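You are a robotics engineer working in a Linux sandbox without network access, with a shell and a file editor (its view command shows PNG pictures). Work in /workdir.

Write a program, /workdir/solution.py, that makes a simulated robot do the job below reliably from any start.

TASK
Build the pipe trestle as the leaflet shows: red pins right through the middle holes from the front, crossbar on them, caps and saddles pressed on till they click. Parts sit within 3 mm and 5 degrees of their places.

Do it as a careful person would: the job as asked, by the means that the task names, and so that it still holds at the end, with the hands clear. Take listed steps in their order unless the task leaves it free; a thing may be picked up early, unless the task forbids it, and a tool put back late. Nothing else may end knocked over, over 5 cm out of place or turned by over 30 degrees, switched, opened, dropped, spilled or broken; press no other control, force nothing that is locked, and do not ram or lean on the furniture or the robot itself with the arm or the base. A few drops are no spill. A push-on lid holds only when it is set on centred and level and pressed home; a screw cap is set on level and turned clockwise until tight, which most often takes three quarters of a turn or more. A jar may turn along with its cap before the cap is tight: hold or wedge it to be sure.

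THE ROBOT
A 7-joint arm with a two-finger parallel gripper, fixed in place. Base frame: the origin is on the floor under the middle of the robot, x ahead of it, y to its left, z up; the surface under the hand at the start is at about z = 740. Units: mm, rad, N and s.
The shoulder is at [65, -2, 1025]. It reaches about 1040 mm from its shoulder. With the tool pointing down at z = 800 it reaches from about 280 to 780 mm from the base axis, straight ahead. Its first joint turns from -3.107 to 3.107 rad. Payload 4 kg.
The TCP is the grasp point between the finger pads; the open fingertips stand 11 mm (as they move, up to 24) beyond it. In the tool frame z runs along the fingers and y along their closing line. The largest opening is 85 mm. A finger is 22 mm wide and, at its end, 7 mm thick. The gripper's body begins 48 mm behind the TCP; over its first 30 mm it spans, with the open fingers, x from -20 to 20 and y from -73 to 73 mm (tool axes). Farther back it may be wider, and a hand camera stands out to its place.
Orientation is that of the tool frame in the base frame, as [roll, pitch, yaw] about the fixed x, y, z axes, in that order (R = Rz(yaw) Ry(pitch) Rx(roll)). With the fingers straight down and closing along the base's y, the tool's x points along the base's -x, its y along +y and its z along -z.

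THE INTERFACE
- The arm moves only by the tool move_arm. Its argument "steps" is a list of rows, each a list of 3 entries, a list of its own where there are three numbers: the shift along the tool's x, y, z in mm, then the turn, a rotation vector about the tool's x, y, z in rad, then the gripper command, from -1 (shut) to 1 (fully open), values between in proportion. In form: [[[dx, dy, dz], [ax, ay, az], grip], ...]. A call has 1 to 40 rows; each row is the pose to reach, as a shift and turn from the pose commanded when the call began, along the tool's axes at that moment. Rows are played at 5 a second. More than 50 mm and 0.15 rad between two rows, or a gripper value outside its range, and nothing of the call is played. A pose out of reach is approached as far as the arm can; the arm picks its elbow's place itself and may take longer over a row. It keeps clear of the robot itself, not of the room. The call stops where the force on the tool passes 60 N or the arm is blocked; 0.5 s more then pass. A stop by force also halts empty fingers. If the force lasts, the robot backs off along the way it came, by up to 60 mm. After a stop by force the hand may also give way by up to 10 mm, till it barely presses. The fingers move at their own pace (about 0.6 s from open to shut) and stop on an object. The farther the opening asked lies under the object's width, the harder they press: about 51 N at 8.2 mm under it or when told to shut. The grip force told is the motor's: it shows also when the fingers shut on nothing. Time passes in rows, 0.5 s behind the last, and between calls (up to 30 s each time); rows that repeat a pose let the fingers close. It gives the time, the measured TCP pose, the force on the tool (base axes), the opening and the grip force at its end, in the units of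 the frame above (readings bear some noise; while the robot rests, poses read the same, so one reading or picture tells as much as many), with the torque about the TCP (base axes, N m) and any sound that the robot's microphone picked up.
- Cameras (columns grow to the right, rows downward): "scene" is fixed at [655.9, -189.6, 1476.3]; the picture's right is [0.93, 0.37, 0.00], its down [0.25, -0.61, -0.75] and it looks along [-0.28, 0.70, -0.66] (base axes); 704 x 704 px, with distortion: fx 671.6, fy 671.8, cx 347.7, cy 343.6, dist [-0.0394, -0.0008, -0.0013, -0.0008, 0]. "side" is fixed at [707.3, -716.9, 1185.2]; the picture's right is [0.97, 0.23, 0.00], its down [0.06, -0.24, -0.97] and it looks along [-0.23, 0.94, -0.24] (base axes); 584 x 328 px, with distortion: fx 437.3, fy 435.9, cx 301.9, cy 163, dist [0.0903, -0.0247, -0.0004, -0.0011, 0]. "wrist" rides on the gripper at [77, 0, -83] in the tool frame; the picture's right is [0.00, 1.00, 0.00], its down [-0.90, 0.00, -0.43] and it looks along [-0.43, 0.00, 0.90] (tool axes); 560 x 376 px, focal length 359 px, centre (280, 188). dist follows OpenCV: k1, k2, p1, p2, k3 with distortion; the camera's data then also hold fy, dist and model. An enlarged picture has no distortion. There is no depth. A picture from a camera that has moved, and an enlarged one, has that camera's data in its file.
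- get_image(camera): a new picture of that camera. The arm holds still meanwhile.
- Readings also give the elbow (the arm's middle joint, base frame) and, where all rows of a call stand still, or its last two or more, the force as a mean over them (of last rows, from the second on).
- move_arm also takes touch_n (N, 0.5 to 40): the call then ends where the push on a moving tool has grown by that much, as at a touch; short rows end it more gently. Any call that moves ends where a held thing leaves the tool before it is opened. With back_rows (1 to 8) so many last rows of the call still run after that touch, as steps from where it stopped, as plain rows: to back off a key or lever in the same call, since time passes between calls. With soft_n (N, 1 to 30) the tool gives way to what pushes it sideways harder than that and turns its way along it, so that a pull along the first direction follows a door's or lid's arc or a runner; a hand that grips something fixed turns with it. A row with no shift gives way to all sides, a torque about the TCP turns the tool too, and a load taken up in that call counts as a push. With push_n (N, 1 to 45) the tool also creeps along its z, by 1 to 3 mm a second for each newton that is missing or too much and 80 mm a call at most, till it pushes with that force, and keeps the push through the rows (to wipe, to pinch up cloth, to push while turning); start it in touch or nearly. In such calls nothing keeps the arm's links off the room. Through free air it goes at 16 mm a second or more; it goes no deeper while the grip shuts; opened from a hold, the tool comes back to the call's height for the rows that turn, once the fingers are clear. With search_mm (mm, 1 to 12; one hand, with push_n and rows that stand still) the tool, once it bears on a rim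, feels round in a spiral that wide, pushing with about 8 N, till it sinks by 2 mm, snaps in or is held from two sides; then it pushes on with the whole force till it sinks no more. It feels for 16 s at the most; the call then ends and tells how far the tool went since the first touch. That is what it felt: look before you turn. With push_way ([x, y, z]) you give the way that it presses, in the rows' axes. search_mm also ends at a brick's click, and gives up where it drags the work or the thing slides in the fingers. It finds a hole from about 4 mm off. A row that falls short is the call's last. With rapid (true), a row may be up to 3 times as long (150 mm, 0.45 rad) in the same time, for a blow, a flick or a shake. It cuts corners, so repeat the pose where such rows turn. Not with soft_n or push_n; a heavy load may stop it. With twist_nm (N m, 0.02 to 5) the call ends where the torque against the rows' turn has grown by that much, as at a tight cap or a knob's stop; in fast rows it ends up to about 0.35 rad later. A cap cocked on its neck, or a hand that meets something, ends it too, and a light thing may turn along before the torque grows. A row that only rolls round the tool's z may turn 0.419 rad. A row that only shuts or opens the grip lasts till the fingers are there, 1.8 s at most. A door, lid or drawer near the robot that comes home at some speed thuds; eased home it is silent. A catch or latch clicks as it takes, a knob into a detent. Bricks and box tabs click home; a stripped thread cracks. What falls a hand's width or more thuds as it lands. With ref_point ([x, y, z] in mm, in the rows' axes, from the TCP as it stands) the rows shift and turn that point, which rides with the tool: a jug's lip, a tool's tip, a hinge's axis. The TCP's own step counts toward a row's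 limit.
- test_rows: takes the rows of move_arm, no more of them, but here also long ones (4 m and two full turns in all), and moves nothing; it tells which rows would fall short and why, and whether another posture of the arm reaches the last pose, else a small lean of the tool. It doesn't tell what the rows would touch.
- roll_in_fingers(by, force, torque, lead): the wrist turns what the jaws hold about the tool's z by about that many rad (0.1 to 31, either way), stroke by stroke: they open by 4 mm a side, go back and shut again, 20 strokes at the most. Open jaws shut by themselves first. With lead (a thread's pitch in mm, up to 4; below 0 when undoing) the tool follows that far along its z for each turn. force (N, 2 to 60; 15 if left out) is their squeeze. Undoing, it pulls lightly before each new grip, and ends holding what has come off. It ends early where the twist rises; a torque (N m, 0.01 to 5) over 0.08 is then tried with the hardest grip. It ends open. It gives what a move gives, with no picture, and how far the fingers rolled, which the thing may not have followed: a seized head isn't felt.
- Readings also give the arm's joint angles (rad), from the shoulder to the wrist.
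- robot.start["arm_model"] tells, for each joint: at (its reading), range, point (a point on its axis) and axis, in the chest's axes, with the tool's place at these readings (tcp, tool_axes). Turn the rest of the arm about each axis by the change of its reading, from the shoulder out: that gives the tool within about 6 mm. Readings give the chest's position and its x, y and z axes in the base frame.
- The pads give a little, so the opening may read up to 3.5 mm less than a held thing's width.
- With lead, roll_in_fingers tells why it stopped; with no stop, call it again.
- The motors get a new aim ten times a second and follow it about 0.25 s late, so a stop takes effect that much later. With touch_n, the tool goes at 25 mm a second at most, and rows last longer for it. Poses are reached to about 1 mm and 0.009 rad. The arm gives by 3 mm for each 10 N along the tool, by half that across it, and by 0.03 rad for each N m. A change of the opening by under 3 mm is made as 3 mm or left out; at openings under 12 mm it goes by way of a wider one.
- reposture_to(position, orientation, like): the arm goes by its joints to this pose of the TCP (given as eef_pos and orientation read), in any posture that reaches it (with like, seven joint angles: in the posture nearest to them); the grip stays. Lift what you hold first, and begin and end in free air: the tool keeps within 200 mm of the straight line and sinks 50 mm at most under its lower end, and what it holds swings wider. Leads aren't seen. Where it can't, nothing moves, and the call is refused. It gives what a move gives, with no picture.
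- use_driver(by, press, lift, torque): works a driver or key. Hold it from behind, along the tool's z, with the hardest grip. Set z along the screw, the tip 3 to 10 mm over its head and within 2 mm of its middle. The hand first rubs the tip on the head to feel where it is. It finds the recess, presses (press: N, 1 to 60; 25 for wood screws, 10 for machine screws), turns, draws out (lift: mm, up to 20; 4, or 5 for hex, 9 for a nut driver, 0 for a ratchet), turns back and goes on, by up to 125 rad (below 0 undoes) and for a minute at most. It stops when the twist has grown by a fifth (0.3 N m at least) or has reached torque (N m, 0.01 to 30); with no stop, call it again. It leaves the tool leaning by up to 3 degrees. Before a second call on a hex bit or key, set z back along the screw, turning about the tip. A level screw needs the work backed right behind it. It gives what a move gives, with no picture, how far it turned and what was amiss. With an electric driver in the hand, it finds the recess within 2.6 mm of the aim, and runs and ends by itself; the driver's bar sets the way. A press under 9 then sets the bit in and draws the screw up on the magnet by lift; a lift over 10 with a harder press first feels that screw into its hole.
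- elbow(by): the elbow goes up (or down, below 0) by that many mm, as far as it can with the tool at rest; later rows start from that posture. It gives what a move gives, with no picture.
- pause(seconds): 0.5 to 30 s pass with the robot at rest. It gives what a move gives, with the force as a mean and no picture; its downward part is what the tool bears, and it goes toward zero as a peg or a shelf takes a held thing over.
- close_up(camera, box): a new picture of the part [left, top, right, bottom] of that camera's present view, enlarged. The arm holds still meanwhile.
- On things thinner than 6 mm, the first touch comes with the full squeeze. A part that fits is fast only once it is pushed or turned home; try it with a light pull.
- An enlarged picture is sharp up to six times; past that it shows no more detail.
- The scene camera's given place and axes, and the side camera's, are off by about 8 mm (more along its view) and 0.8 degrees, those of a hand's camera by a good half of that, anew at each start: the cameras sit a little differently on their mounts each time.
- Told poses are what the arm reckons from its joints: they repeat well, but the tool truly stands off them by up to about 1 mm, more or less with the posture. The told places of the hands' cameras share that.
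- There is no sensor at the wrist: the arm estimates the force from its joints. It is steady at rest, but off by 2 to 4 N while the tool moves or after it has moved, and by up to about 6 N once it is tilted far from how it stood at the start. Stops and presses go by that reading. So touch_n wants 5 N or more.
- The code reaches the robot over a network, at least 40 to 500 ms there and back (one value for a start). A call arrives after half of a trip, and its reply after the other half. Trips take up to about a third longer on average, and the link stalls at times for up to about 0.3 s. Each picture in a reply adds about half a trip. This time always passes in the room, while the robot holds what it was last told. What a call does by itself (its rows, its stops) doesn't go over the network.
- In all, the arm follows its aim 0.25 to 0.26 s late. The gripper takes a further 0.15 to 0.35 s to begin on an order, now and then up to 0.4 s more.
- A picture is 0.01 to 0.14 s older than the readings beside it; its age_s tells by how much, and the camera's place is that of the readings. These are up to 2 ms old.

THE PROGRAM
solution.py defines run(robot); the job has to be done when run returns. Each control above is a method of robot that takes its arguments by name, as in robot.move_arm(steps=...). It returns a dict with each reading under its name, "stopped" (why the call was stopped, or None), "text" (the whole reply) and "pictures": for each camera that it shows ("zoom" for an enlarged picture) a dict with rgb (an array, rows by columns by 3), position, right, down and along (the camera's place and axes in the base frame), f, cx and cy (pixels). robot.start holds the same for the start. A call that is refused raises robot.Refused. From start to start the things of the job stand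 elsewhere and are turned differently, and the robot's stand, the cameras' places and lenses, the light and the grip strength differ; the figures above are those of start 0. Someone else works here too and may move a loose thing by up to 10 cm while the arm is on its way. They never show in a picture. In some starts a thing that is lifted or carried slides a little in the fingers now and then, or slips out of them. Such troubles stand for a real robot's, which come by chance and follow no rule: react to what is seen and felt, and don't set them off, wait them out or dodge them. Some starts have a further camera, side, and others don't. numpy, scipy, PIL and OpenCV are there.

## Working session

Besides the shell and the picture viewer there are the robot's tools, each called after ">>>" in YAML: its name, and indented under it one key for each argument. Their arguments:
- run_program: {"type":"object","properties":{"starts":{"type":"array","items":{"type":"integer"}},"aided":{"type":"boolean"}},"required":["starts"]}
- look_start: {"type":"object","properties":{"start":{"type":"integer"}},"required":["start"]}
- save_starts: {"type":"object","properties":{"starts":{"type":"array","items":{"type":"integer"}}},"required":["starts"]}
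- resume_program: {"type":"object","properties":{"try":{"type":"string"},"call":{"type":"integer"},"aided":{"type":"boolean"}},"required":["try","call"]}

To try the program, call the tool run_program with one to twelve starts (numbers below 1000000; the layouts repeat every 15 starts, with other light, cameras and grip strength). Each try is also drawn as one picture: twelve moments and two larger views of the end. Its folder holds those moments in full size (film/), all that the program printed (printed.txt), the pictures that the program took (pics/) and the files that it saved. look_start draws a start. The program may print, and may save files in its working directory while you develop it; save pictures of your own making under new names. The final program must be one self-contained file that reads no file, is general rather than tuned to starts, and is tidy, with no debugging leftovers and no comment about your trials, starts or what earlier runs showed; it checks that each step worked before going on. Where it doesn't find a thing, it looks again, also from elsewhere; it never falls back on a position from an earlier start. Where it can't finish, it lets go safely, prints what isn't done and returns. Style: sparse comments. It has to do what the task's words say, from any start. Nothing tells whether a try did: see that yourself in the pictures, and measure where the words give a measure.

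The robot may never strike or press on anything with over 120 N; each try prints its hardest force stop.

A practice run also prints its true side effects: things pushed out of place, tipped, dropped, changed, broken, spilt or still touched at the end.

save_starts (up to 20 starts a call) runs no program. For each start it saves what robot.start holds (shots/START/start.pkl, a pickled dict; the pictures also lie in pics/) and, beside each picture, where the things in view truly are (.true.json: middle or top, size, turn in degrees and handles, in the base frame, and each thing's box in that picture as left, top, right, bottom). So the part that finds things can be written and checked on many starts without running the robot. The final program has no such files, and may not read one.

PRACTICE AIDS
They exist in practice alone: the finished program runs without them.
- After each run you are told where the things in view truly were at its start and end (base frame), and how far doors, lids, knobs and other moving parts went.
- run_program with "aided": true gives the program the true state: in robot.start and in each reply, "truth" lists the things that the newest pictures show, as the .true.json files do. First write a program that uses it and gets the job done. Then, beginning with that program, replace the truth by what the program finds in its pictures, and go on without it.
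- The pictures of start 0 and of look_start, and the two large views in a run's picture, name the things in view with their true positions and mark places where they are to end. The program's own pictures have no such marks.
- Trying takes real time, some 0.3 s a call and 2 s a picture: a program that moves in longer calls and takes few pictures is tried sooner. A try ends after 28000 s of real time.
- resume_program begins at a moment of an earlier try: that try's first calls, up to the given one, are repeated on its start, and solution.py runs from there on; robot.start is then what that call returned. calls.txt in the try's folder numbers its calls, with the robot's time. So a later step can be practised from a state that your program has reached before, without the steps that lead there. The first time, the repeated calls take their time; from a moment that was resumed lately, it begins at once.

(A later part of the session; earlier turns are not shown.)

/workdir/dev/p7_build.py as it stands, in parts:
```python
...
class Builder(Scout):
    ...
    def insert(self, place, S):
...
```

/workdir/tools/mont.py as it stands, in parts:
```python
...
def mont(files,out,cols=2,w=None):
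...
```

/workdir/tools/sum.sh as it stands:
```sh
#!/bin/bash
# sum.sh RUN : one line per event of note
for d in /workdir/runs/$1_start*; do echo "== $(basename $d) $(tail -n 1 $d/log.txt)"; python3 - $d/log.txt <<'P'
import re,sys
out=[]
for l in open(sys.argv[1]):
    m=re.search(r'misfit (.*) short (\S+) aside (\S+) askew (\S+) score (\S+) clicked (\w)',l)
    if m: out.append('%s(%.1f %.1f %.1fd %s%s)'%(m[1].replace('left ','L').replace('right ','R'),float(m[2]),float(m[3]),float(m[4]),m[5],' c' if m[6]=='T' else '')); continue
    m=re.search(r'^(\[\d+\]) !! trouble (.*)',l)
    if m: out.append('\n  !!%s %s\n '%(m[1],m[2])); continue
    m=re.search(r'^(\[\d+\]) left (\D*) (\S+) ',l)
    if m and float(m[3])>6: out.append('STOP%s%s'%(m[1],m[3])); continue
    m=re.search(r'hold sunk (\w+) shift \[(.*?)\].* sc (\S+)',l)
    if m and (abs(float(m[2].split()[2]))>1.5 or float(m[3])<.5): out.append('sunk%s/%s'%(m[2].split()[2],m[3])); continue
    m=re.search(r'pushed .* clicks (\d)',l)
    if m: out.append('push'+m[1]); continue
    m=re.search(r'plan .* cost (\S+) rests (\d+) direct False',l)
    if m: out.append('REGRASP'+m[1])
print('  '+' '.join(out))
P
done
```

```bash
cd /workdir && tools/sum.sh 012; grep -n -A40 "plan left pin" runs/012_start14/log.txt | cut -c1-250 | head -70
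```

```text
== 012_start14 [309] cpu 18.27
  Lpost(-0.5 0.1 0.3d 0.98) Rpost(-0.4 0.7 0.1d 0.99) Lpin(0.0 0.0 0.0d 0.05) 
  !![106] left pin the pin does not sit right
  Lpin(5.8 2.0 0.1d 1.00) push0 Lpin(0.2 1.9 0.9d 1.00) Rpin(0.2 1.8 0.1d 1.00) sunk4.73/0.67 crossbar(-1.8 0.5 0.9d 0.75) sunk0.35/0.47 Lcap(-0.3 0.5 0.1d 1.00 c) sunk4.35/0.71 Rcap(-0.6 0.3 0.2d 1.00 c) Lsaddle(-1.6 0.6 0.8d 0.96 c) Rsaddle(-0.3 0.7 0.6d 0.99) push1 Rsaddle(-0.5 0.5 0.6d 0.97 c)
== 012_start2 [298] cpu 18.27
  Lpost(0.3 0.7 0.3d 0.98) Rpost(0.7 0.6 0.3d 1.00) Lpin(5.7 1.7 0.1d 1.00) push0 Lpin(0.6 1.8 0.6d 1.00) 
  !![118] right pin the pin is not where it was
  Rpin(7.0 1.8 0.1d 1.00) push0 Rpin(-1.7 1.7 0.8d 1.00) crossbar(-1.0 0.4 0.4d 0.81) Lcap(-0.1 0.2 0.2d 1.00 c) Rcap(-0.2 0.5 0.1d 1.00 c) Lsaddle(-0.9 0.7 0.5d 0.98 c) REGRASP130.09 Rsaddle(-0.7 0.7 0.6d 0.96 c)
== 012_start4 [278] cpu 17.85
  Lpost(0.2 0.4 0.1d 0.99) Rpost(0.2 0.5 0.2d 0.99) Lpin(-0.0 1.6 0.1d 0.99) Rpin(0.3 1.6 0.1d 1.00) crossbar(-1.1 0.1 0.8d 0.80) Lcap(-0.2 0.2 0.1d 1.00 c) Rcap(-0.4 0.3 0.0d 1.00 c) Lsaddle(-0.2 1.2 1.0d 0.95) push1 Lsaddle(-0.2 0.5 0.6d 0.97 c) REGRASP187.11 Rsaddle(-1.2 1.4 0.9d 0.95 c)
98:[82] plan left pin cost 45.62 rests 0 direct True w 18 [ 0. -4.  0.] lean nan 0.00
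99-[83]   mv t=170 22 [ 399.  -222.4  977.8] err [ 0.4 -0.2  0.7] [ 2.  3. -1.] F [ 1.  2. -0.] w 33.60 j3,7 0.79 -1.51   
100-[84]   mv t=173 14 [ 331.7 -285.3  842.9] err [-0.7  0.   0.1] [ 1.  3. -4.] F [2. 1. 0.] w 33.60 j3,7 0.83 -1.63   
101-[85] fit#14 pin (362.8 -282.2 755.0) yaw -84.6 tilt 0.0 sc 0.96 ev 30 
102-[86]   mv t=175 2 [ 331.8 -284.6  823.1] err [-0.6  0.4  0.3] [1. 3. 2.] F [1. 1. 1.] w 33.60 j3,7 0.79 -1.60   
103-[87]   mv t=178 4 [ 332.  -284.9  772.7] err [-0.4  0.1 -0.1] [1. 3. 1.] F [ 1. -0.  1.] w 33.60 j3,7 0.69 -1.50 {'touch_n': 10}  
104-[88]   mv t=179 4 [ 332.2 -284.9  773. ] err [-0.2  0.1  0.2] [1. 3. 1.] F [ 0. -0.  1.] w 33.60 j3,7 0.69 -1.50   
105-[89] fit#15 pin (362.8 -281.8 755.0) yaw -83.9 tilt 0.0 sc 0.96 ev 24 
106-[90]   mv t=182 3 [ 332.2 -284.9  773. ] err [-0.2  0.1  0.2] [1. 3. 1.] F [0. 0. 1.] w 17.60 j3,7 0.69 -1.50   
107-[91]   mv t=183 4 [ 331.6 -284.7  803.5] err [-0.8  0.3  0.7] [1. 3. 1.] F [ 2.  1. -2.] w 17.60 j3,7 0.75 -1.56   
108-[93]   mv t=191 22 [ 412.1 -183.   976.9] err [-0.1  0.5 -0. ] [-3.  2.  1.] F [ 1. -1.  0.] w 17.60 j3,7 -0.12 -0.86   
109-[94]   mv t=194 15 [ 446.3 -100.6  977. ] err [0.1 0.1 0.1] [-1.  5. -0.] F [ 1. -1. -2.] w 17.60 j3,7 -0.37 0.02   
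110-[95] fit#16 post (471.2 -103.5 837.0) yaw 83.9 tilt 0.0 sc 0.95 ev 77 
111-[96]   mv t=198 13 [ 571.5 -113.7  864.3] err [-0.4  0.2 -0.7] [-1.  5. -2.] F [2. 2. 0.] w 17.60 j3,7 -0.32 -0.08   
112-[97] fit#17 pin (540.9 -110.5 846.3) yaw 84.0 tilt 0.3 sc 0.50 ev 1 
113-[97] hold sunk pin shift [ 0.   -0.05  0.13] turn [0. 0. 0.] sc 0.50
114-[98]   mv t=200 4 [ 562.8 -113.3  865.2] err [-0.1 -0.3  0.1] [-1.  5. -2.] F [ 3.  1. -0.] w 17.60 j3,7 -0.32 -0.08   
115-[99]   mv t=202 4 [ 562.8 -113.3  865.2] err [-0.2 -0.5  0.1] [-1. 10. -2.] F [ 3.  1. -0.] w 17.60 j3,7 -0.32 -0.08   
116-[100]   mv t=204 4 [ 562.6 -112.3  864.5] err [-0.4  0.5 -0.6] [ 3.  3. -1.] F [ 2.  1. -1.] w 17.60 j3,7 -0.33 -0.08   
117-[101]   mv t=205 4 [ 563.1 -113.3  865.3] err [-0.1  0.5 -0.6] [ 3. -2. -1.] F [ 2.  2. -1.] w 17.60 j3,7 -0.33 -0.08   
118-[102]   mv t=210 20 [ 510.8 -108.3  865.4] err [ 1.6 -0.8  0.3] [ -3. -11.   2.] F [ 6. -1. -1.] w 17.60 j3,7 -0.36 -0.10 {'touch_n': 8}  
119-[102] left left pin -2.13 [ 2.19  0.49 -0.22] F [ 5.7 -0.9 -1.1]
120-[103]   mv t=212 3 [ 510.8 -108.3  865.4] err [ 1.6 -0.8  0.3] [ -3. -13.   2.] F [ 2.  0. -1.] w 30.00 j3,7 -0.36 -0.10   
121-[104]   mv t=214 6 [ 510.  -108.2  910.5] err [-0.1 -0.   0.1] [-2. -5. -0.] F [ 2.  0. -1.] w 30.00 j3,7 -0.37 -0.07   
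122-[105]   mv t=216 6 [ 506.4 -106.8  977. ] err [-0.6  0.2  0. ] [-2. -5. -0.] F [ 1.  1. -2.] w 30.00 j3,7 -0.39 -0.03   
123-[106] fit#18 pin (482.7 -104.7 847.0) yaw 84.1 tilt 0.0 sc 0.05 ev -19 
124-[106] !! misfit left pin short 0.00 aside 0.00 askew 0.00 score 0.05 clicked False
125-[106] !! trouble left pin the pin does not sit right
126-[107]   mv t=222 22 [ 447.1 -129.9 1025.1] err [-0.9 -0.5 -0.1] [-2. -7. -3.] F [ 3.  1. -0.] w 30.00 j3,7 0.08 -2.09   
127-[108]   mv t=223 4 [ 444.4 -130.3 1026.7] err [-0.9 -0.1 -0.7] [-3. -6. -2.] F [ 3. -0.  0.] w 30.00 j3,7 0.10 -2.19   
128-[110]   mv t=228 17 [ 504.9 -144.1 1026.9] err [-0.6 -0.4 -0.5] [ 2. -3. -6.] F [-1.  1. -1.] w 30.00 j3,7 -0.18 -0.80   
129-[112]   mv t=233 18 [ 520.1  -80.8 1027.5] err [-1.  -0.   0.1] [-3. -5. -4.] F [ 1. -0.  1.] w 30.00 j3,7 -0.55 0.52   
130-[115]   mv t=239 17 [ 460.7  -65.  1026.9] err [-0.8 -0.3 -0.5] [-1. -8. -6.] F [ 3.  0. -1.] w 30.00 j3,7 -0.72 1.99   
131-[116] views 4
132-[116] fit#19 pin (368.5 -341.0 755.0) yaw -81.2 tilt 0.0 sc 0.75 ev 19 
133-[116] fit#20 saddle (588.9 -264.1 755.5) yaw 64.3 tilt 0.0 sc 0.90 ev 104 
134-[116] fit#21 cap (516.8 -251.4 750.5) yaw 77.8 tilt 0.0 sc 0.72 ev 40 
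135-[116] fit#22 cap (498.9 -367.7 750.5) yaw -0.4 tilt 0.0 sc 0.90 ev 21 
136-[116] search pin 0.74/0.48/4 0.59/0.45/0 0.50/0.29/-28 0.46/0.22/-40 0.43/0.32/-13 0.43/0.25/-23 best pin (521.9 -209.1 755.0) yaw 111.3 tilt 0.0 sc 0.48 ev 5
137-[116] search pin 0.78/0.82/62 0.75/0.84/67 0.70/0.85/67 0.69/0.77/55 0.60/0.65/30 0.60/0.71/39 0.54/0.73/41 0.54/0.73/42 0.49/0.29/-26 0.48/0.26/-32 0.47/0.29/-27 0.46/0.24/-35 best pin (521.5 -209.8 749.6) yaw 112.0 tilt 5.3 sc 0.85 ev 67
138-[116] thing foot (481.4 -4.5 767.0) yaw 84.1 tilt 0.0 sc 0.77 ev 21
--
149:[116] plan left pin cost 89.42 rests 0 direct True w 18 [ 0. -4.  0.] lean 8.71 7.50
150-[118]   mv t=247 22 [ 536.9 -195.5  919.3] err [ 0.2 -0.6  0.4] [ 0. -7. -0.] F [ 1.  1. -0.] w 34.00 j3,7 -0.08 0.77   
151-[119]   mv t=249 6 [ 537.  -195.5  838. ] err [ 0.3 -0.6  0.5] [ 0. -7. -0.] F [ 2.  1. -1.] w 34.00 j3,7 -0.07 0.76   
152-[120] fit#23 pin (521.7 -209.7 749.6) yaw 111.8 tilt 5.3 sc 0.93 ev 30 
153-[121]   mv t=251 2 [ 540.  -196.3  818.2] err [ 0.1 -0.6  0.4] [ 2. -6.  3.] F [ 1. -1.  2.] w 34.00 j3,7 -0.07 0.76   
154-[122]   mv t=253 4 [ 548.2 -198.1  768.3] err [ 0.9 -0.4 -0. ] [ 2. -6.  3.] F [0. 0. 1.] w 34.00 j3,7 -0.06 0.76 {'touch_n': 10}  
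155-[123]   mv t=255 4 [ 548.2 -198.2  768.7] err [ 0.9 -0.5  0.4] [ 0. -6.  4.] F [0. 0. 1.] w 34.00 j3,7 -0.06 0.76   
156-[124]   mv t=257 4 [ 547.4 -197.7  768.3] err [ 1.1 -0.5  0.3] [  0. -13.   4.] F [1. 1. 0.] w 34.00 j3,7 -0.06 0.76   
157-[125]   mv t=258 4 [ 547.4 -197.6  768.3] err [ 0.3  0.1 -0.1] [-2. -5.  3.] F [1. 2. 0.] w 34.00 j3,7 -0.05 0.75   
158-[126] fit#24 pin (521.7 -209.2 749.6) yaw 111.5 tilt 5.3 sc 0.96 ev 24 
159-[127]   mv t=260 3 [ 547.5 -197.8  768.4] err [ 0.2 -0.1  0.1] [3. 4. 3.] F [ 0.  1. -0.] w 18.00 j3,7 -0.06 0.75   
160-[128]   mv t=262 4 [ 546.6 -197.6  798.8] err [-0.7  0.1  0.5] [5. 4. 3.] F [ 0.  1. -2.] w 18.00 j3,7 -0.07 0.75   
161-[129]   mv t=266 18 [440.5 -99.4 974.1] err [1.  0.8 0.8] [-3.  7.  1.] F [1. 0. 1.] w 18.00 j3,7 0.01 0.19   
162-[130] fit#25 post (470.9 -104.6 837.0) yaw 83.9 tilt 0.0 sc 0.24 ev -32 
163-[131]   mv t=272 22 [ 449.9  -47.  1054.1] err [1.7 0.4 1.1] [ 3.  6. -0.] F [ 1.  0. -1.] w 18.00 j3,7 0.24 -1.87   
164-[132]   mv t=274 6 [ 450.3  -40.6 1064.9] err [ 1.5 -0.4  1. ] [-0.  3. -0.] F [ 1.  1. -1.] w 18.00 j3,7 0.27 -2.15   
165-[134]   mv t=278 17 [ 516.2  -39.4 1063.9] err [1.5 0.1 0. ] [-1.  4. -4.] F [ 1.  1. -1.] w 18.00 j3,7 0.04 -0.72   
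166-[136]   mv t=283 18 [ 517.1   29.4 1064.2] err [ 1.7 -0.4  0.3] [-1.  2. -2.] F [ 0. -0. -1.] w 18.00 j3,7 -0.29 0.63   
167-[138]   mv t=288 17 [ 451.1   32.2 1064.8] err [1.6 0.3 0.9] [-2. 10. -3.] F [2. 1. 0.] w 18.00 j3,7 -0.63 2.04   
168-[139] views 4
169-[139] search foot 0.62/0.83/339 0.47/0.62/150 0.46/0.65/173 0.44/0.57/107 best foot (452.5 -5.1 766.8) yaw 73.5 tilt 0.0 sc 0.83 ev 340
170-[139] fit#26 foot (452.5 -5.2 767.0) yaw 73.5 tilt 0.0 sc 0.89 ev 322 
171-[141]   mv t=295 22 [ 400.8  -88.  1064.2] err [ 1.6 -0.3  0.3] [ 2.  6. -5.] F [2. 4. 1.] w 18.00 j3,7 -0.25 0.37   
172-[142]   mv t=298 9 [393.3 -97.4 974.2] err [ 0.8 -0.1  0.9] [-1.  4. -5.] F [ 2.  0. -0.] w 18.00 j3,7 -0.22 0.18   
173-[143] fit#27 post (424.1 -100.5 837.0) yaw 73.4 tilt 0.0 sc 0.97 ev 81 
174-[144]   mv t=302 14 [ 529.  -131.1  866.8] err [0.8 0.3 0.7] [-1.  2. -1.] F [0. 0. 0.] w 18.00 j3,7 -0.18 -0.15   
175-[145] fit#28 pin (502.0 -122.9 847.2) yaw 73.4 tilt 0.1 sc 1.00 ev 10 
176-[145] hold sunk pin shift [-0.07 -0.2   0.57] turn [0. 0. 0.] sc 1.00
```

View /workdir/runs/012_start14/film.png

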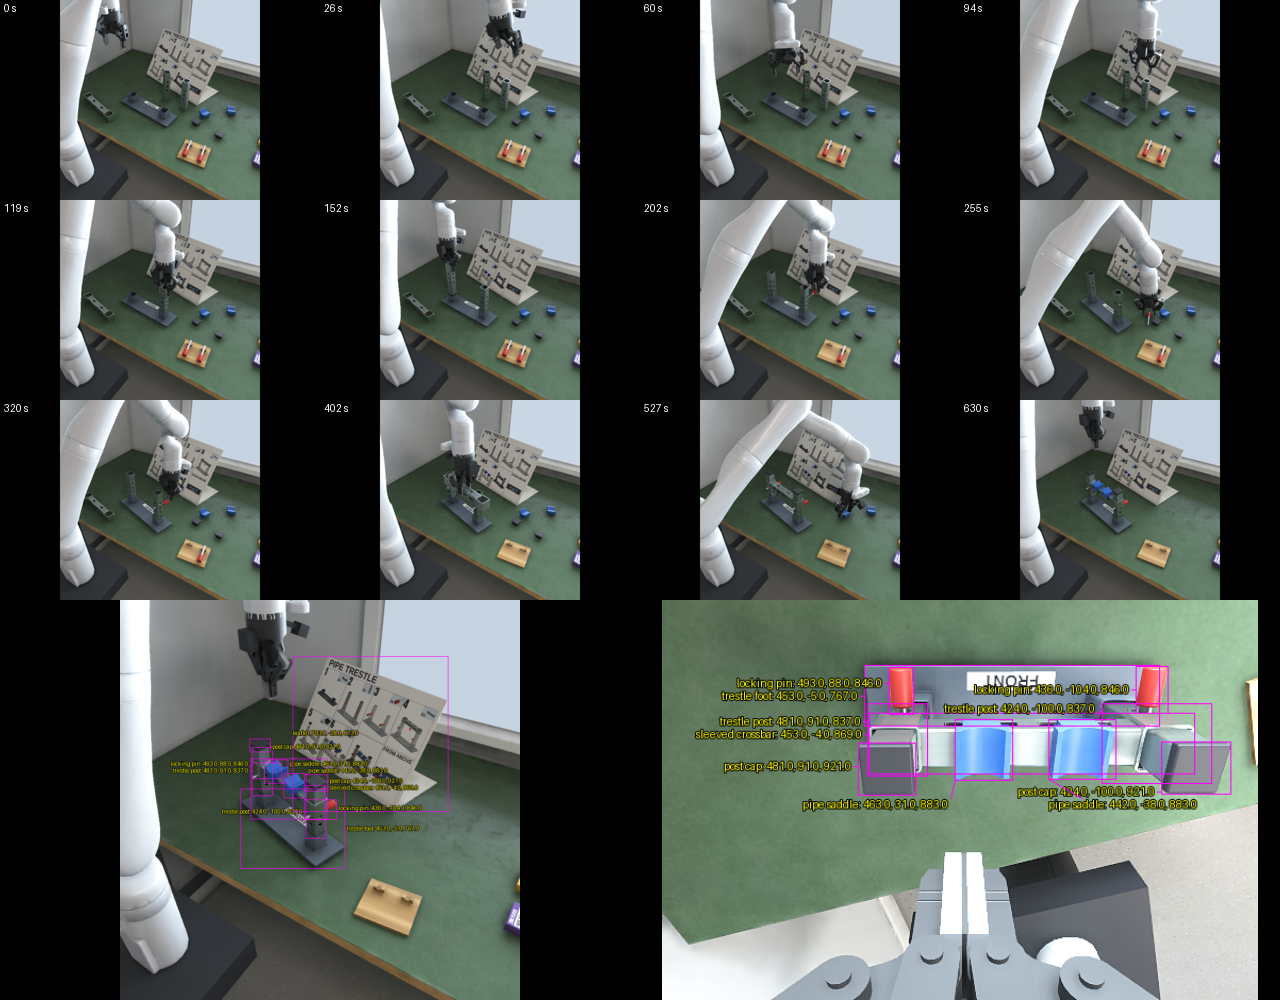

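```bash
cd /workdir && python3 -c "
import sys;sys.path.insert(0,'tools');from mont import mont
mont(['runs/012_start14/fit%03d.jpg'%i for i in (15,17,28)]+['runs/012_start14/fit%03d.jpg'%i for i in (29,31,34)],'tmp/m.png',3,560)"; grep -E "hold sunk pin" runs/012_*/log.txt; cat runs/012_start14/pics/097_*.json 2>/dev/null | head -30; ls runs/012_start14/pics | sed -n 60,90p | tr '\n' ' '
```

```text
runs/012_start14/log.txt:[97] hold sunk pin shift [ 0.   -0.05  0.13] turn [0. 0. 0.] sc 0.50
runs/012_start14/log.txt:[145] hold sunk pin shift [-0.07 -0.2   0.57] turn [0. 0. 0.] sc 1.00
runs/012_start14/log.txt:[173] hold sunk pin shift [ 0.   -0.09  0.43] turn [0. 0. 0.] sc 1.00
runs/012_start2/log.txt:[96] hold sunk pin shift [ 0.2  -0.18 -0.75] turn [0. 0. 0.] sc 0.89
runs/012_start2/log.txt:[146] hold sunk pin shift [-0.25 -0.03  0.92] turn [0. 0. 0.] sc 1.00
runs/012_start4/log.txt:[102] hold sunk pin shift [-0.    0.12  0.17] turn [0. 0. 0.] sc 0.88
runs/012_start4/log.txt:[123] hold sunk pin shift [0.   0.12 0.24] turn [0. 0. 0.] sc 1.00
092_wrist.png 103_zoom.json 103_zoom.png 107_zoom.json 107_zoom.png 112_zoom.json 112_zoom.png 119_zoom.json 119_zoom.png 121_zoom.json 121_zoom.png 132_zoom.json 132_zoom.png 135_wrist.json 135_wrist.png 138_wrist.json 138_wrist.png 140_wrist.json 140_wrist.png 143_wrist.json 143_wrist.png 148_zoom.json 148_zoom.png 155_zoom.json 155_zoom.png 159_zoom.json 159_zoom.png 163_wrist.json 163_wrist.png 165_wrist.json 165_wrist.png 
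```

View /workdir/tmp/m.png

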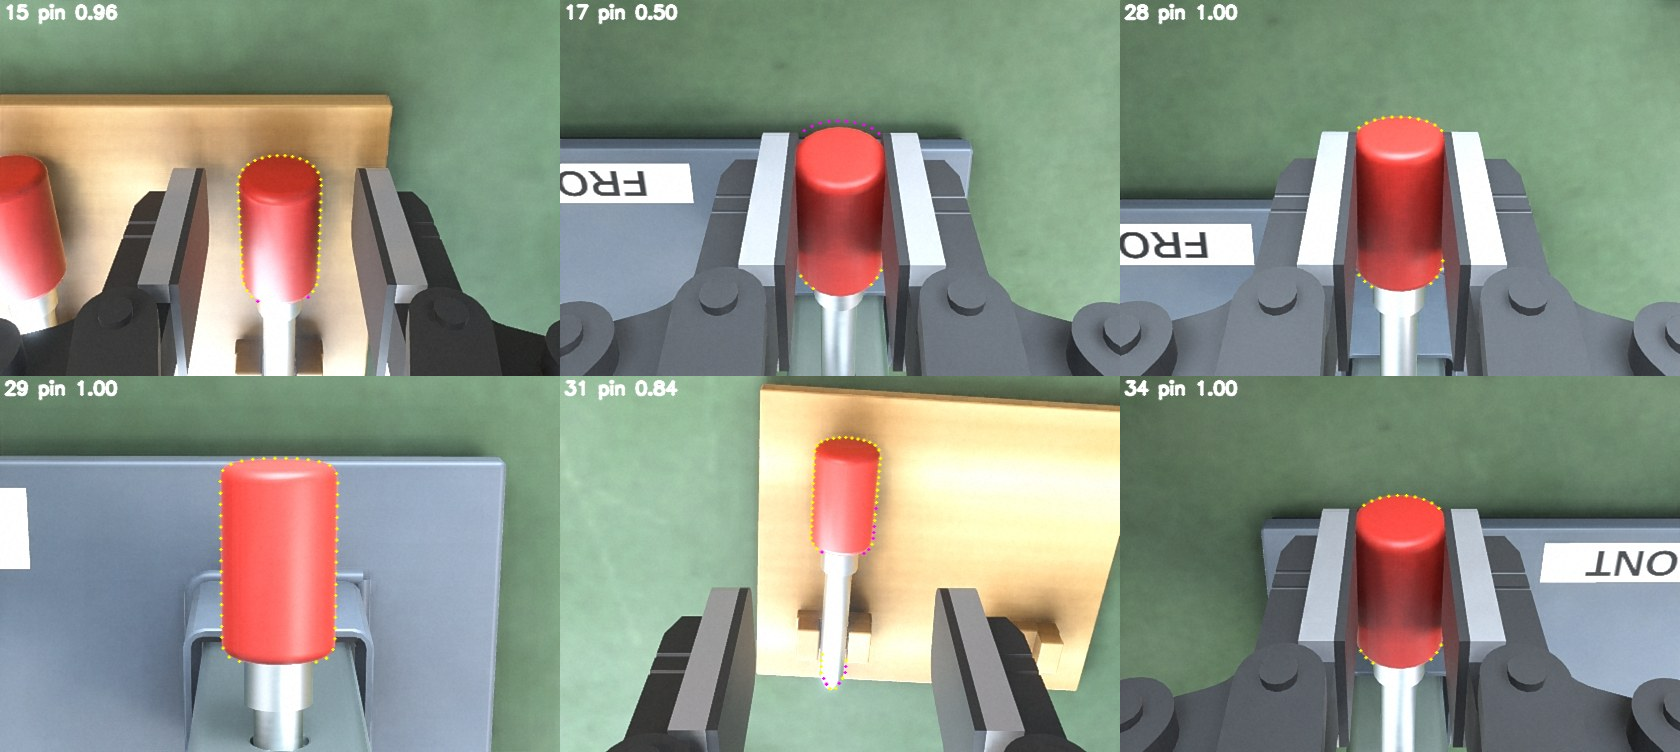

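```bash
cd /workdir && wc -l dev/*.py && cat dev/p1_shapes.py dev/p2_fit.py
```

```text
   17 dev/aided.py
   35 dev/base0.py
   17 dev/dbg.py
   70 dev/log.py
   54 dev/meas.py
  246 dev/p1_shapes.py
  212 dev/p2_fit.py
  225 dev/p3_arm.py
  188 dev/p4_find.py
  108 dev/p5_grips.py
  206 dev/p6_scout.py
  290 dev/p7_build.py
   30 dev/sliptest.py
    7 dev/surveyonly.py
 1705 total
"""Builds the pipe trestle: posts, pins, crossbar, caps and saddles, in the leaflet's order."""
import contextlib
import itertools

import cv2
import numpy as np
from scipy.spatial.transform import Rotation

EX, EY, EZ = np.eye(3)
TABLE_Z = 740.0

# Sizes of the kit (mm). In the foot's frame x runs along it and the front is at -y.
POST_X, SADDLE_X = 100.0, 36.0
PLATE_TOP, SOCKET_TOP, POST_LENGTH, MIDDLE_HOLE = 12.0, 54.0, 170.0, 95.0
PIN_SEAT, PIN_TIP, PIN_REST = 38.0, 68.0, 6.0
BAR_TOP, CAP_PLUG, SADDLE_LEG = 33.0, 12.0, 17.0


def rot(vector):
    return Rotation.from_rotvec(vector).as_matrix()


def rotvec(R):
    return Rotation.from_matrix(R).as_rotvec()


def frame(p=(0, 0, 0), R=None):
    T = np.eye(4)
    T[:3, 3] = p
    if R is not None:
        T[:3, :3] = R
    return T


def turn(axis, angle):
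    return frame(R=rot(np.asarray(axis, float) * angle))


def flat(x, y, z, yaw):
    return frame((x, y, z), rot(EZ * yaw))


def inverse(T):
    return frame(-T[:3, :3].T @ T[:3, 3], T[:3, :3].T)


def carry(T, points):
    return np.asarray(points, float) @ T[:3, :3].T + T[:3, 3]


def shifted(T, by):
    return frame(T[:3, 3] + by, T[:3, :3])


def unit(v):
    return v / (np.linalg.norm(v, axis=-1, keepdims=True) + 1e-12)


def wrap(angle):
    return (angle + np.pi) % (2 * np.pi) - np.pi


def yaw_of(T):
    return np.arctan2(T[1, 0], T[0, 0])


def apart(A, B):
    """Distance and angle between two poses."""
    return np.linalg.norm(A[:3, 3] - B[:3, 3]), np.linalg.norm(rotvec(A[:3, :3].T @ B[:3, :3]))


# ---------------------------------------------------------------- shapes

# Colour mixes that rise across an edge, from outside to inside. ANY takes whatever change there is.
ANY, LIGHT, DARK = np.zeros(3), np.ones(3) / 1.7, -np.ones(3) / 1.7
BLUE, RED, BLACK = np.array([(-.3, -.7, 1), (1, -1.3, 0), (.3, -1.6, .3)])


def span(x, y, z):
    """A box as its low and high corner; a single number is a width about zero."""
    return np.array([(-s / 2, s / 2) if np.isscalar(s) else s for s in (x, y, z)], float).T


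def corners(box):
    return np.array(list(itertools.product(*box.T)))


def rounded(box, r, axes=(0, 1, 2)):
    """Hull points of a box with its edges rounded across the given axes."""
    mask = np.isin(np.arange(3), axes)
    ways = unit(np.array([w for w in itertools.product((0, 1, 2), repeat=3) if any(w * mask)]) * mask)
    ways = np.unique(ways.round(6), axis=0)
    middle, half = box.mean(0), (box[1] - box[0]) / 2
    return np.vstack([middle + s * (half - r * mask + r * ways) for s in corners(span(2, 2, 2))])


def lathe(*rings):
    """Hull points of a solid of revolution about y, from (y, radius) rings."""
    a = np.linspace(0, 2 * np.pi, 32, endpoint=False)
    return np.vstack([np.c_[r * np.cos(a), np.full_like(a, y), r * np.sin(a)] for y, r in rings])


def loop(points, inward, T, colour):
    """Edge samples on the xy plane of T, as rows of point, tangent, inward way, facing way and colour."""
    inward = inward @ T[:3, :3].T
    facing = np.tile(T[:3, 2], (len(points), 1))
    return np.hstack([carry(T, points), np.cross(inward, facing), inward, facing, np.tile(colour, (len(points), 1))])


def oblong(w, h, T, colour, step=3.0, corner=3.0, sides=(0, 1, 2, 3)):
    points, inward = [], []
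    for side in sides:
        out, along = rot(EZ * side * np.pi / 2)[:, :2].T
        depth, length = (w, h) if side % 2 == 0 else (h, w)
        for s in np.linspace(corner - length / 2, length / 2 - corner, max(2, int(length / step))):
            points.append(out * depth / 2 + along * s)
            inward.append(-out)
    return loop(np.array(points), np.array(inward), T, colour)


def circle(r, T, colour, count=10):
    a = np.linspace(0, 2 * np.pi, count, endpoint=False)
    out = np.c_[np.cos(a), np.sin(a), 0 * a]
    return loop(out * r, -out, T, colour)


class Shape:
    """Convex pieces that make the outline, drawn edges, and boxes that hide things and stand in the way.

    rests are the ways it can lie, as turns in degrees about x and y; the first is how it is laid out.
    """

    def __init__(self, pieces, edges, boxes, symmetry=1, rests=((0, 0),)):
        self.pieces, self.boxes, self.symmetry = pieces, boxes, symmetry
        self.edges = np.vstack(edges) if edges else np.zeros((0, 15))
        self.turns = [turn(EZ, 2 * np.pi * k / symmetry) for k in range(symmetry)]
        self.rests = [rot(np.radians((*rest, 0))) for rest in rests]
        self.corners = np.vstack([corners(b) for b in boxes])
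        self.hull = np.vstack([points for points, _ in pieces]) if pieces else self.corners
        self.middle = (self.corners.min(0) + self.corners.max(0)) / 2
        self.radius = np.linalg.norm(self.corners - self.middle, axis=1).max()

    def resting(self, R, xy=(0, 0), floor=0.0):
        """The pose, turned by R, with the middle over xy and the lowest point this far over the table."""
        return frame((*(xy - (R @ self.middle)[:2]), TABLE_Z + floor - (self.hull @ R[2]).min()), R)


def foot_shape():
    edges = [oblong(90.3, 18.3, frame((0, -30, PLATE_TOP + .2)), LIGHT, corner=2)]
    boxes = [span(300, 90, (0, PLATE_TOP))]
    for x in (-POST_X, POST_X):
        edges.append(oblong(33.8, 33.8, frame((x, 0, SOCKET_TOP)), DARK, step=4, corner=4))
        boxes.append(span((x - 19, x + 19), 38, (PLATE_TOP, SOCKET_TOP)))
    edges.append(oblong(299.6, 89.6, frame((0, 0, PLATE_TOP - .5)), ANY, step=8))
    return Shape([], edges, boxes)


def post_shape():
    body = span(30, 30, (0, POST_LENGTH))
    edges = []
    for end in (frame((0, 0, POST_LENGTH)), turn(EX, np.pi)):
        edges += [oblong(30.1, 30.1, end, ANY, corner=4), oblong(26, 26, end, DARK, step=2)]
    for side, z in itertools.product(range(4), (MIDDLE_HOLE - 25, MIDDLE_HOLE, MIDDLE_HOLE + 25)):
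        edges.append(circle(4.7, turn(EZ, side * np.pi / 2) @ frame((15, 0, z)) @ turn(EY, np.pi / 2), ANY, 14))
    return Shape([(rounded(body, 3, (0, 1)), ANY)], edges, [body], 4, ((0, 0), (90, 0), (180, 0)))


def bar_shape():
    tube = span(163, 30, (3, BAR_TOP))
    pieces, boxes = [(rounded(tube, 2.5, (1, 2)), ANY)], [tube]
    edges = [oblong(160, 28.4, frame((0, 0, BAR_TOP - .3)), LIGHT, step=5, sides=(1, 3))]
    for s in (-1, 1):
        sleeve = span((s * POST_X - 18.5, s * POST_X + 18.5), 37, (0, 36))
        pieces.append((rounded(sleeve, 3, (0, 1)), ANY))
        boxes.append(sleeve)
        for end in (frame((s * POST_X, 0, 36)), frame((s * POST_X, 0, 0)) @ turn(EX, np.pi)):
            edges += [oblong(37.1, 37.1, end, ANY, corner=4), oblong(32.4, 32.4, end, DARK)]
        edges.append(oblong(16.6, 8.6, frame((s * SADDLE_X, 0, BAR_TOP)), DARK, step=2, corner=2))
    return Shape(pieces, edges, boxes, 2, ((0, 0), (90, 0), (180, 0)))


def pin_shape():
    """The shaft mirrors its surroundings, so only its tip counts toward the outline."""
    pieces = [(lathe((-15, 7.3), (-14.5, 8.5), (-13.2, 9), (13.2, 9), (14.5, 8.5), (15, 7.3)), RED),
              (lathe((15, 5.5), (23, 5.5)), None), (lathe((23, 4), (57, 4)), None),
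              (lathe((56, 3.9), (62, 3.9), (PIN_TIP, 1.5)), ANY)]
    collar = circle(5.5, frame((0, 15, 0)) @ turn(EX, -np.pi / 2), -RED, 24)
    boxes = [span(18, 30, 18), span(7.5, (15, PIN_TIP), 7.5)]
    return Shape(pieces, [collar], boxes, 1, ((0, 0), (-6, 0)))


def cap_shape():
    head, plug = span(34, 34, (CAP_PLUG, 21)), span(25, 25, (0, CAP_PLUG))
    pieces = [(rounded(head, 2), BLACK), (rounded(plug, 1), BLACK)]
    return Shape(pieces, [], [head, plug], 4, ((0, 0), (72, 0), (90, 0), (180, 0)))


def saddle_shape():
    profile = [(0, 21.5), (5, 22.2), (10, 24.6), (13, 27.2), (15.7, 31), (20, 31)]
    pieces = []
    for s in (-1, 1):
        for (x0, z0), (x1, z1) in zip(profile, profile[1:]):
            section = [(x0, SADDLE_LEG), (x1, SADDLE_LEG), (x1, z1), (x0, z0)]
            pieces.append((np.array([(s * x, y, z) for x, z in section for y in (-18.4, 18.4)]), BLUE))
        section = [(18.4, SADDLE_LEG), (15.4, SADDLE_LEG), (15.4, 4), (17.4, 0), (18.4, 0)]
        pieces.append((np.array([(x, s * y, z) for y, z in section for x in (-14, 14)], float), BLUE))
    boxes = [span(40, 37, (SADDLE_LEG, 31)), span(28, 37, (0, SADDLE_LEG))]
    return Shape(pieces, [], boxes, 2, ((0, 0), (90, 0), (0, 90), (0, 70), (180, 0)))


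def leaflet_shape():
    edges = [oblong(420, 300, frame(), ANY, step=16, sides=(0, 1, 2)), oblong(420, 300, frame(), LIGHT, step=12, sides=(3,))]
    return Shape([], edges, [span(420, 300, (-4, 0))], rests=((60, 0),))


SHAPES = dict(foot=foot_shape(), post=post_shape(), crossbar=bar_shape(), pin=pin_shape(),
              cap=cap_shape(), saddle=saddle_shape(), leaflet=leaflet_shape())


def tip_reach(width):
    """How far the fingertips stand beyond the TCP at this opening."""
    return np.interp(width, (0, 18, 30, 45, 60, 72, 85), (24, 23.8, 23.2, 21.5, 18.6, 15.4, 11))


def hand_boxes(width):
    """The hand in the tool frame; the first two boxes are the pads."""
    w, tip = width / 2, tip_reach(width)
    finger = [(22, 0, 7, tip - 38, tip), (16, 7, 13.5, tip - 38, tip - 6), (30, 0, 32, tip - 58, tip - 36)]
    boxes = [span(x, sorted((s * (w + a), s * (w + b))), (z0, z1)) for x, a, b, z0, z1 in finger for s in (-1, 1)]
    return boxes + [span(30, 104 + width / 2, (-55, -38)), span(40, 124 + width / 4, (-100, -50)),
                    span(80, 80, (-350, -96)), span((-54, -30), 34, (-126, -81)),
                    span((62, 101), 36, (-120, -80)), span((36, 82), 92, (-178, -104))]


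class Thing:
    def __init__(self, kind, T):
        self.kind, self.shape, self.T = kind, SHAPES[kind], T
        self.placed = False
        self.score = self.evidence = 0.0

    @property
    def middle(self):
        return carry(self.T, self.shape.middle)

    def solids(self):
        return [(self.T, box) for box in self.shape.boxes]


# ---------------------------------------------------------------- fitting shapes to pictures

class Camera:
    """Holds the correction to a camera's told pose, in its own axes."""

    def __init__(self):
        self.fix = np.eye(4)


class View:
    def __init__(self, picture, told, camera, hand):
        self.rgb = np.asarray(picture["rgb"], np.float32)
        self.f, self.centre = picture["f"], np.array([picture["cx"], picture["cy"]]) - .5
        if "dist" in picture:
            K = np.array([[self.f, 0, self.centre[0]], [0, picture.get("fy", self.f), self.centre[1]], [0, 0, 1]])
            plain = K.copy()
            plain[1, 1] = self.f
            self.rgb = cv2.undistort(self.rgb, K, np.asarray(picture["dist"], float), None, plain)
        self.size = np.array(self.rgb.shape[1::-1])
        self.told, self.camera, self.hand = told, camera, hand
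        self.smooth = cv2.GaussianBlur(self.rgb, (0, 0), .7)

    @property
    def T(self):
        return self.told @ self.camera.fix

    def pixels(self, points):
        Y = carry(inverse(self.T), points)
        return self.centre + self.f * Y[..., :2] / np.maximum(Y[..., 2:], 1.0)

    def scale(self, point):
        """Pixels for each mm at this point."""
        return self.f / max(carry(inverse(self.T), point)[2], 1.0)

    def on_level(self, pixels, z):
        T, offset = self.T, (np.asarray(pixels, float) - self.centre) / self.f
        rays = np.concatenate([offset, np.ones_like(offset[..., :1])], -1) @ T[:3, :3].T
        return T[:3, 3] + rays * (z - T[2, 3]) / np.minimum(rays[..., 2:], -1e-3)

    def inside(self, pixels, border=3):
        return ((pixels > border) & (pixels < self.size - 1 - border)).all(-1)

    def read(self, pixels):
        grid = np.asarray(pixels, np.float32).reshape(len(pixels), -1, 2)
        values = cv2.remap(self.smooth, grid, None, cv2.INTER_LINEAR, borderMode=cv2.BORDER_REPLICATE)
        return values.reshape(*np.shape(pixels)[:-1], 3)

    def free_of(self, solids):
        """A mask of the pixels that show neither the hand nor one of the solids."""
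        mask = np.zeros(self.rgb.shape[:2], np.uint8)
        mask[3:-3, 3:-3] = 1
        for T, box in [*self.hand, *solids]:
            Y = carry(inverse(self.T) @ T, corners(box + [[-1.5], [1.5]]))
            if Y[:, 2].min() > 1:
                uv = np.clip(self.centre + self.f * Y[:, :2] / Y[:, 2:], -2e4, 2e4)
                cv2.fillConvexPoly(mask, cv2.convexHull(uv.round().astype(np.int32)), 0)
        return mask


def hidden(points, eye, solids, grow=0.0):
    """Which points have one of the solids between them and the eye."""
    result = np.zeros(len(points), bool)
    for T, box in solids:
        back = inverse(T)
        start = carry(back, points)
        way = carry(back, eye) - start + 1e-9
        a, b = (box[0] - grow - start) / way, (box[1] + grow - start) / way
        enter, leave = np.minimum(a, b).max(1), np.maximum(a, b).min(1)
        result |= (enter < leave) & (leave > 0) & (enter < 1)
    return result


def outline(shape, T, view):
    """Samples on the shape's silhouette: points, inward normals in the picture and colours."""
    gap = max(2.5, view.scale(carry(T, shape.middle)) * 1.2, shape.radius * view.scale(T[:3, 3]) / 25)
    hulls = []
    for vertices, colour in shape.pieces:
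        X = carry(T, vertices)
        uv = view.pixels(X)
        order = cv2.convexHull(uv.astype(np.float32), returnPoints=False)[:, 0]
        X, uv = X[order], uv[order]
        side = np.roll(uv, -1, 0) - uv
        normal = unit(side[:, ::-1] * (-1, 1))
        normal *= np.sign((normal * (uv.mean(0) - uv)).sum())
        hulls.append((X, uv, np.linalg.norm(side, axis=1), normal, colour))
    found = []
    for X, uv, length, normal, colour in (hull for hull in hulls if hull[4] is not None):
        ends = np.cumsum(length)
        at = np.arange(gap / 2, ends[-1], max(gap, ends[-1] / 400))
        k = np.searchsorted(ends, at)
        points = X[k] + (np.roll(X, -1, 0) - X)[k] * (1 - (ends[k] - at) / length[k])[:, None]
        outside = view.pixels(points) - normal[k] * 1.5
        free = np.ones(len(k), bool)
        for _, other, _, inward, _ in hulls:
            free &= (outside @ inward.T - (other * inward).sum(1)).min(1) < 0
        found.append(np.hstack([points, normal[k], np.tile(colour, (len(k), 1))])[free])
    return np.vstack(found) if found else np.zeros((0, 8))


def edge_samples(thing, view, solids):
    """The edges of the thing that this view should show."""
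    shape, T, eye = thing.shape, thing.T, view.T[:3, 3]
    edges = shape.edges
    points, R = carry(T, edges[:, :3]), T[:3, :3]
    keep = (unit(eye - points) * (edges[:, 9:12] @ R.T)).sum(1) > .22
    keep &= ~hidden(points + edges[:, 9:12] @ R.T * .8, eye, thing.solids(), -.3)
    edges, points = edges[keep], points[keep]
    uv = view.pixels(points)
    normal = unit((view.pixels(points + edges[:, 3:6] @ R.T * .1) - uv)[:, ::-1] * (-1, 1))
    normal *= np.sign((normal * (view.pixels(points + edges[:, 6:9] @ R.T * .1) - uv)).sum(1, keepdims=True))
    samples = np.vstack([np.hstack([points, normal, edges[:, 12:]]), outline(shape, T, view)])
    samples = samples[view.inside(view.pixels(samples[:, :3]))]
    samples = samples[~hidden(samples[:, :3], eye, solids, .2) & ~hidden(samples[:, :3], eye, view.hand, .8)]
    return samples[:, :3], samples[:, 3:5], samples[:, 5:]


def rise_of(change, colour):
    return np.where(colour.any(1)[:, None], (change * colour[:, None]).sum(2), np.linalg.norm(change, axis=2))


def find_edges(view, uv, normal, colour, radius):
    """For each sample, the offset along its normal to the likeliest edge, and that edge's strength."""
    step = max(.25, radius / 20)
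    lag = max(1, round(.75 / step))
    count = int(radius / step) + 2
    s = np.arange(-count - lag, count + lag + 1) * step
    along = (normal[:, ::-1] * (-1, 1))[:, None, None] * np.array([-1.5, 0, 1.5])[:, None]
    profile = view.read(uv[:, None, None] + s[:, None, None] * normal[:, None, None] + along).mean(2)
    change, s = profile[:, 2 * lag:] - profile[:, :-2 * lag], s[lag:-lag]
    rise = rise_of(change, colour)
    peak = (rise[:, 1:-1] >= rise[:, :-2]) & (rise[:, 1:-1] > rise[:, 2:]) & (rise[:, 1:-1] > 0)
    merit = np.sqrt(np.abs(rise[:, 1:-1])) * peak * np.exp(-.5 * (s[1:-1] / (.7 * radius)) ** 2)
    k, rows = merit.argmax(1) + 1, np.arange(len(uv))
    a, b, c = rise[rows, k - 1], rise[rows, k], rise[rows, k + 1]
    offset = s[k] + step * np.clip(.5 * (a - c) / np.minimum(a - 2 * b + c, -1e-6), -1, 1)
    return offset, np.where(merit.max(1) > 0, b, 0)


def align(group, view, everything, shifts):
    """The one of the shifts that best lays the edges of a group of things on those seen; small ones are likelier."""
    log_align(group, view, everything, shifts)  #dbg
    merit, count = np.zeros(len(shifts)), 1
    for thing in group:
        X, normal, colour = edge_samples(thing, view, [s for t in everything if t is not thing for s in t.solids()])
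        if len(X):
            uv = view.pixels(X[:, None] + shifts)
            across = normal[:, None] * max(1.0, .7 * view.scale(thing.middle))
            rise = rise_of(view.read(uv + across) - view.read(uv - across), colour)
            merit += (np.clip(rise, 0, None) / (np.abs(rise) + 15)).sum(0)
            count += len(X)
    return shifts[(merit / count - .1 * np.tanh(np.linalg.norm(shifts, axis=1) / 6)).argmax()]


def level_shifts(reach):
    steps = np.arange(-reach, reach + .1)
    return np.array([(x, y, 0) for x in steps for y in steps])


ON_TABLE, LEVEL, ANY_WAY = np.array([(30, 30, 0, 0, 0, .5), (30, 30, 15, 0, 0, .5), (10, 10, 10, .3, .3, .3)])


def fit(things, views, others=(), give=ON_TABLE, radii=(1.5, 1, .7, .5, .5), axes=None, camera_give=None):
    """Moves the things (and with camera_give the views' camera) until their edges lie on those seen.

    give tells how far each may shift and turn, along and about the axes (by default the base's).
    """
    axes = np.eye(3) if axes is None else axes
    spread = np.concatenate([np.tile(give, len(things)), np.zeros(6) if camera_give is None else camera_give])
    free, moved = spread > 0, np.zeros(len(spread))
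    for radius in radii:
        rows, errors, limits = [], [], []
        for i, thing in enumerate(things):
            solids = [s for other in [*things, *others] if other is not thing for s in other.solids()]
            seen = met = 0
            for view in views:
                X, normal, colour = edge_samples(thing, view, solids)
                if len(X) < 4:
                    continue
                scale = view.scale(thing.middle)
                reach = max(radius * scale, 1.6)
                offset, strength = find_edges(view, view.pixels(X), normal, colour, reach)
                ok = strength > 5
                seen += len(X)
                met += (np.clip(strength / 10, 0, 1) * (np.abs(offset) < max(.9, .45 * scale))).sum()
                Y, R = carry(inverse(view.T), X), view.T[:3, :3]
                g = np.c_[normal, -(normal * Y[:, :2]).sum(1) / Y[:, 2]] * view.f / Y[:, 2:]
                J = np.zeros((len(X), len(spread)))
                J[:, 6 * i:6 * i + 6] = np.hstack([g @ R.T @ axes, np.cross(X - thing.middle, g @ R.T) @ axes])
                J[:, -6:] = -np.hstack([g, np.cross(Y, g)])
                noise = max(.7, .35 * scale) / np.sqrt(np.clip(strength[ok] / 20, 0, 1))
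                rows.append(J[ok] / noise[:, None])
                errors.append(offset[ok] / noise)
                limits.append(max(.3 * reach, .45) / noise)
            thing.score, thing.evidence = met / max(seen, 16), met - .45 * seen
        if not rows:
            return
        J, error, limit = np.vstack(rows)[:, free], np.concatenate(errors), np.concatenate(limits)
        prior, delta = 1 / spread[free] ** 2, np.zeros(free.sum())
        for widen in (2, 1.4, 1, 1):
            weight = 1 / (1 + ((error - J @ delta) / (limit * widen)) ** 2) ** 2
            delta = np.linalg.solve(J.T @ (J * weight[:, None]) + np.diag(prior),
                                    J.T @ (error * weight) - prior * moved[free])
        change = np.zeros(len(spread))
        change[free] = delta
        moved += change
        for thing, (shift, spin) in zip(things, change.reshape(-1, 2, 3)):
            middle = thing.middle
            thing.T = frame(middle + axes @ shift, rot(axes @ spin)) @ shifted(thing.T, -middle)
        if camera_give is not None:
            views[0].camera.fix = views[0].camera.fix @ frame(change[-6:-3], rot(change[-3:]))
```

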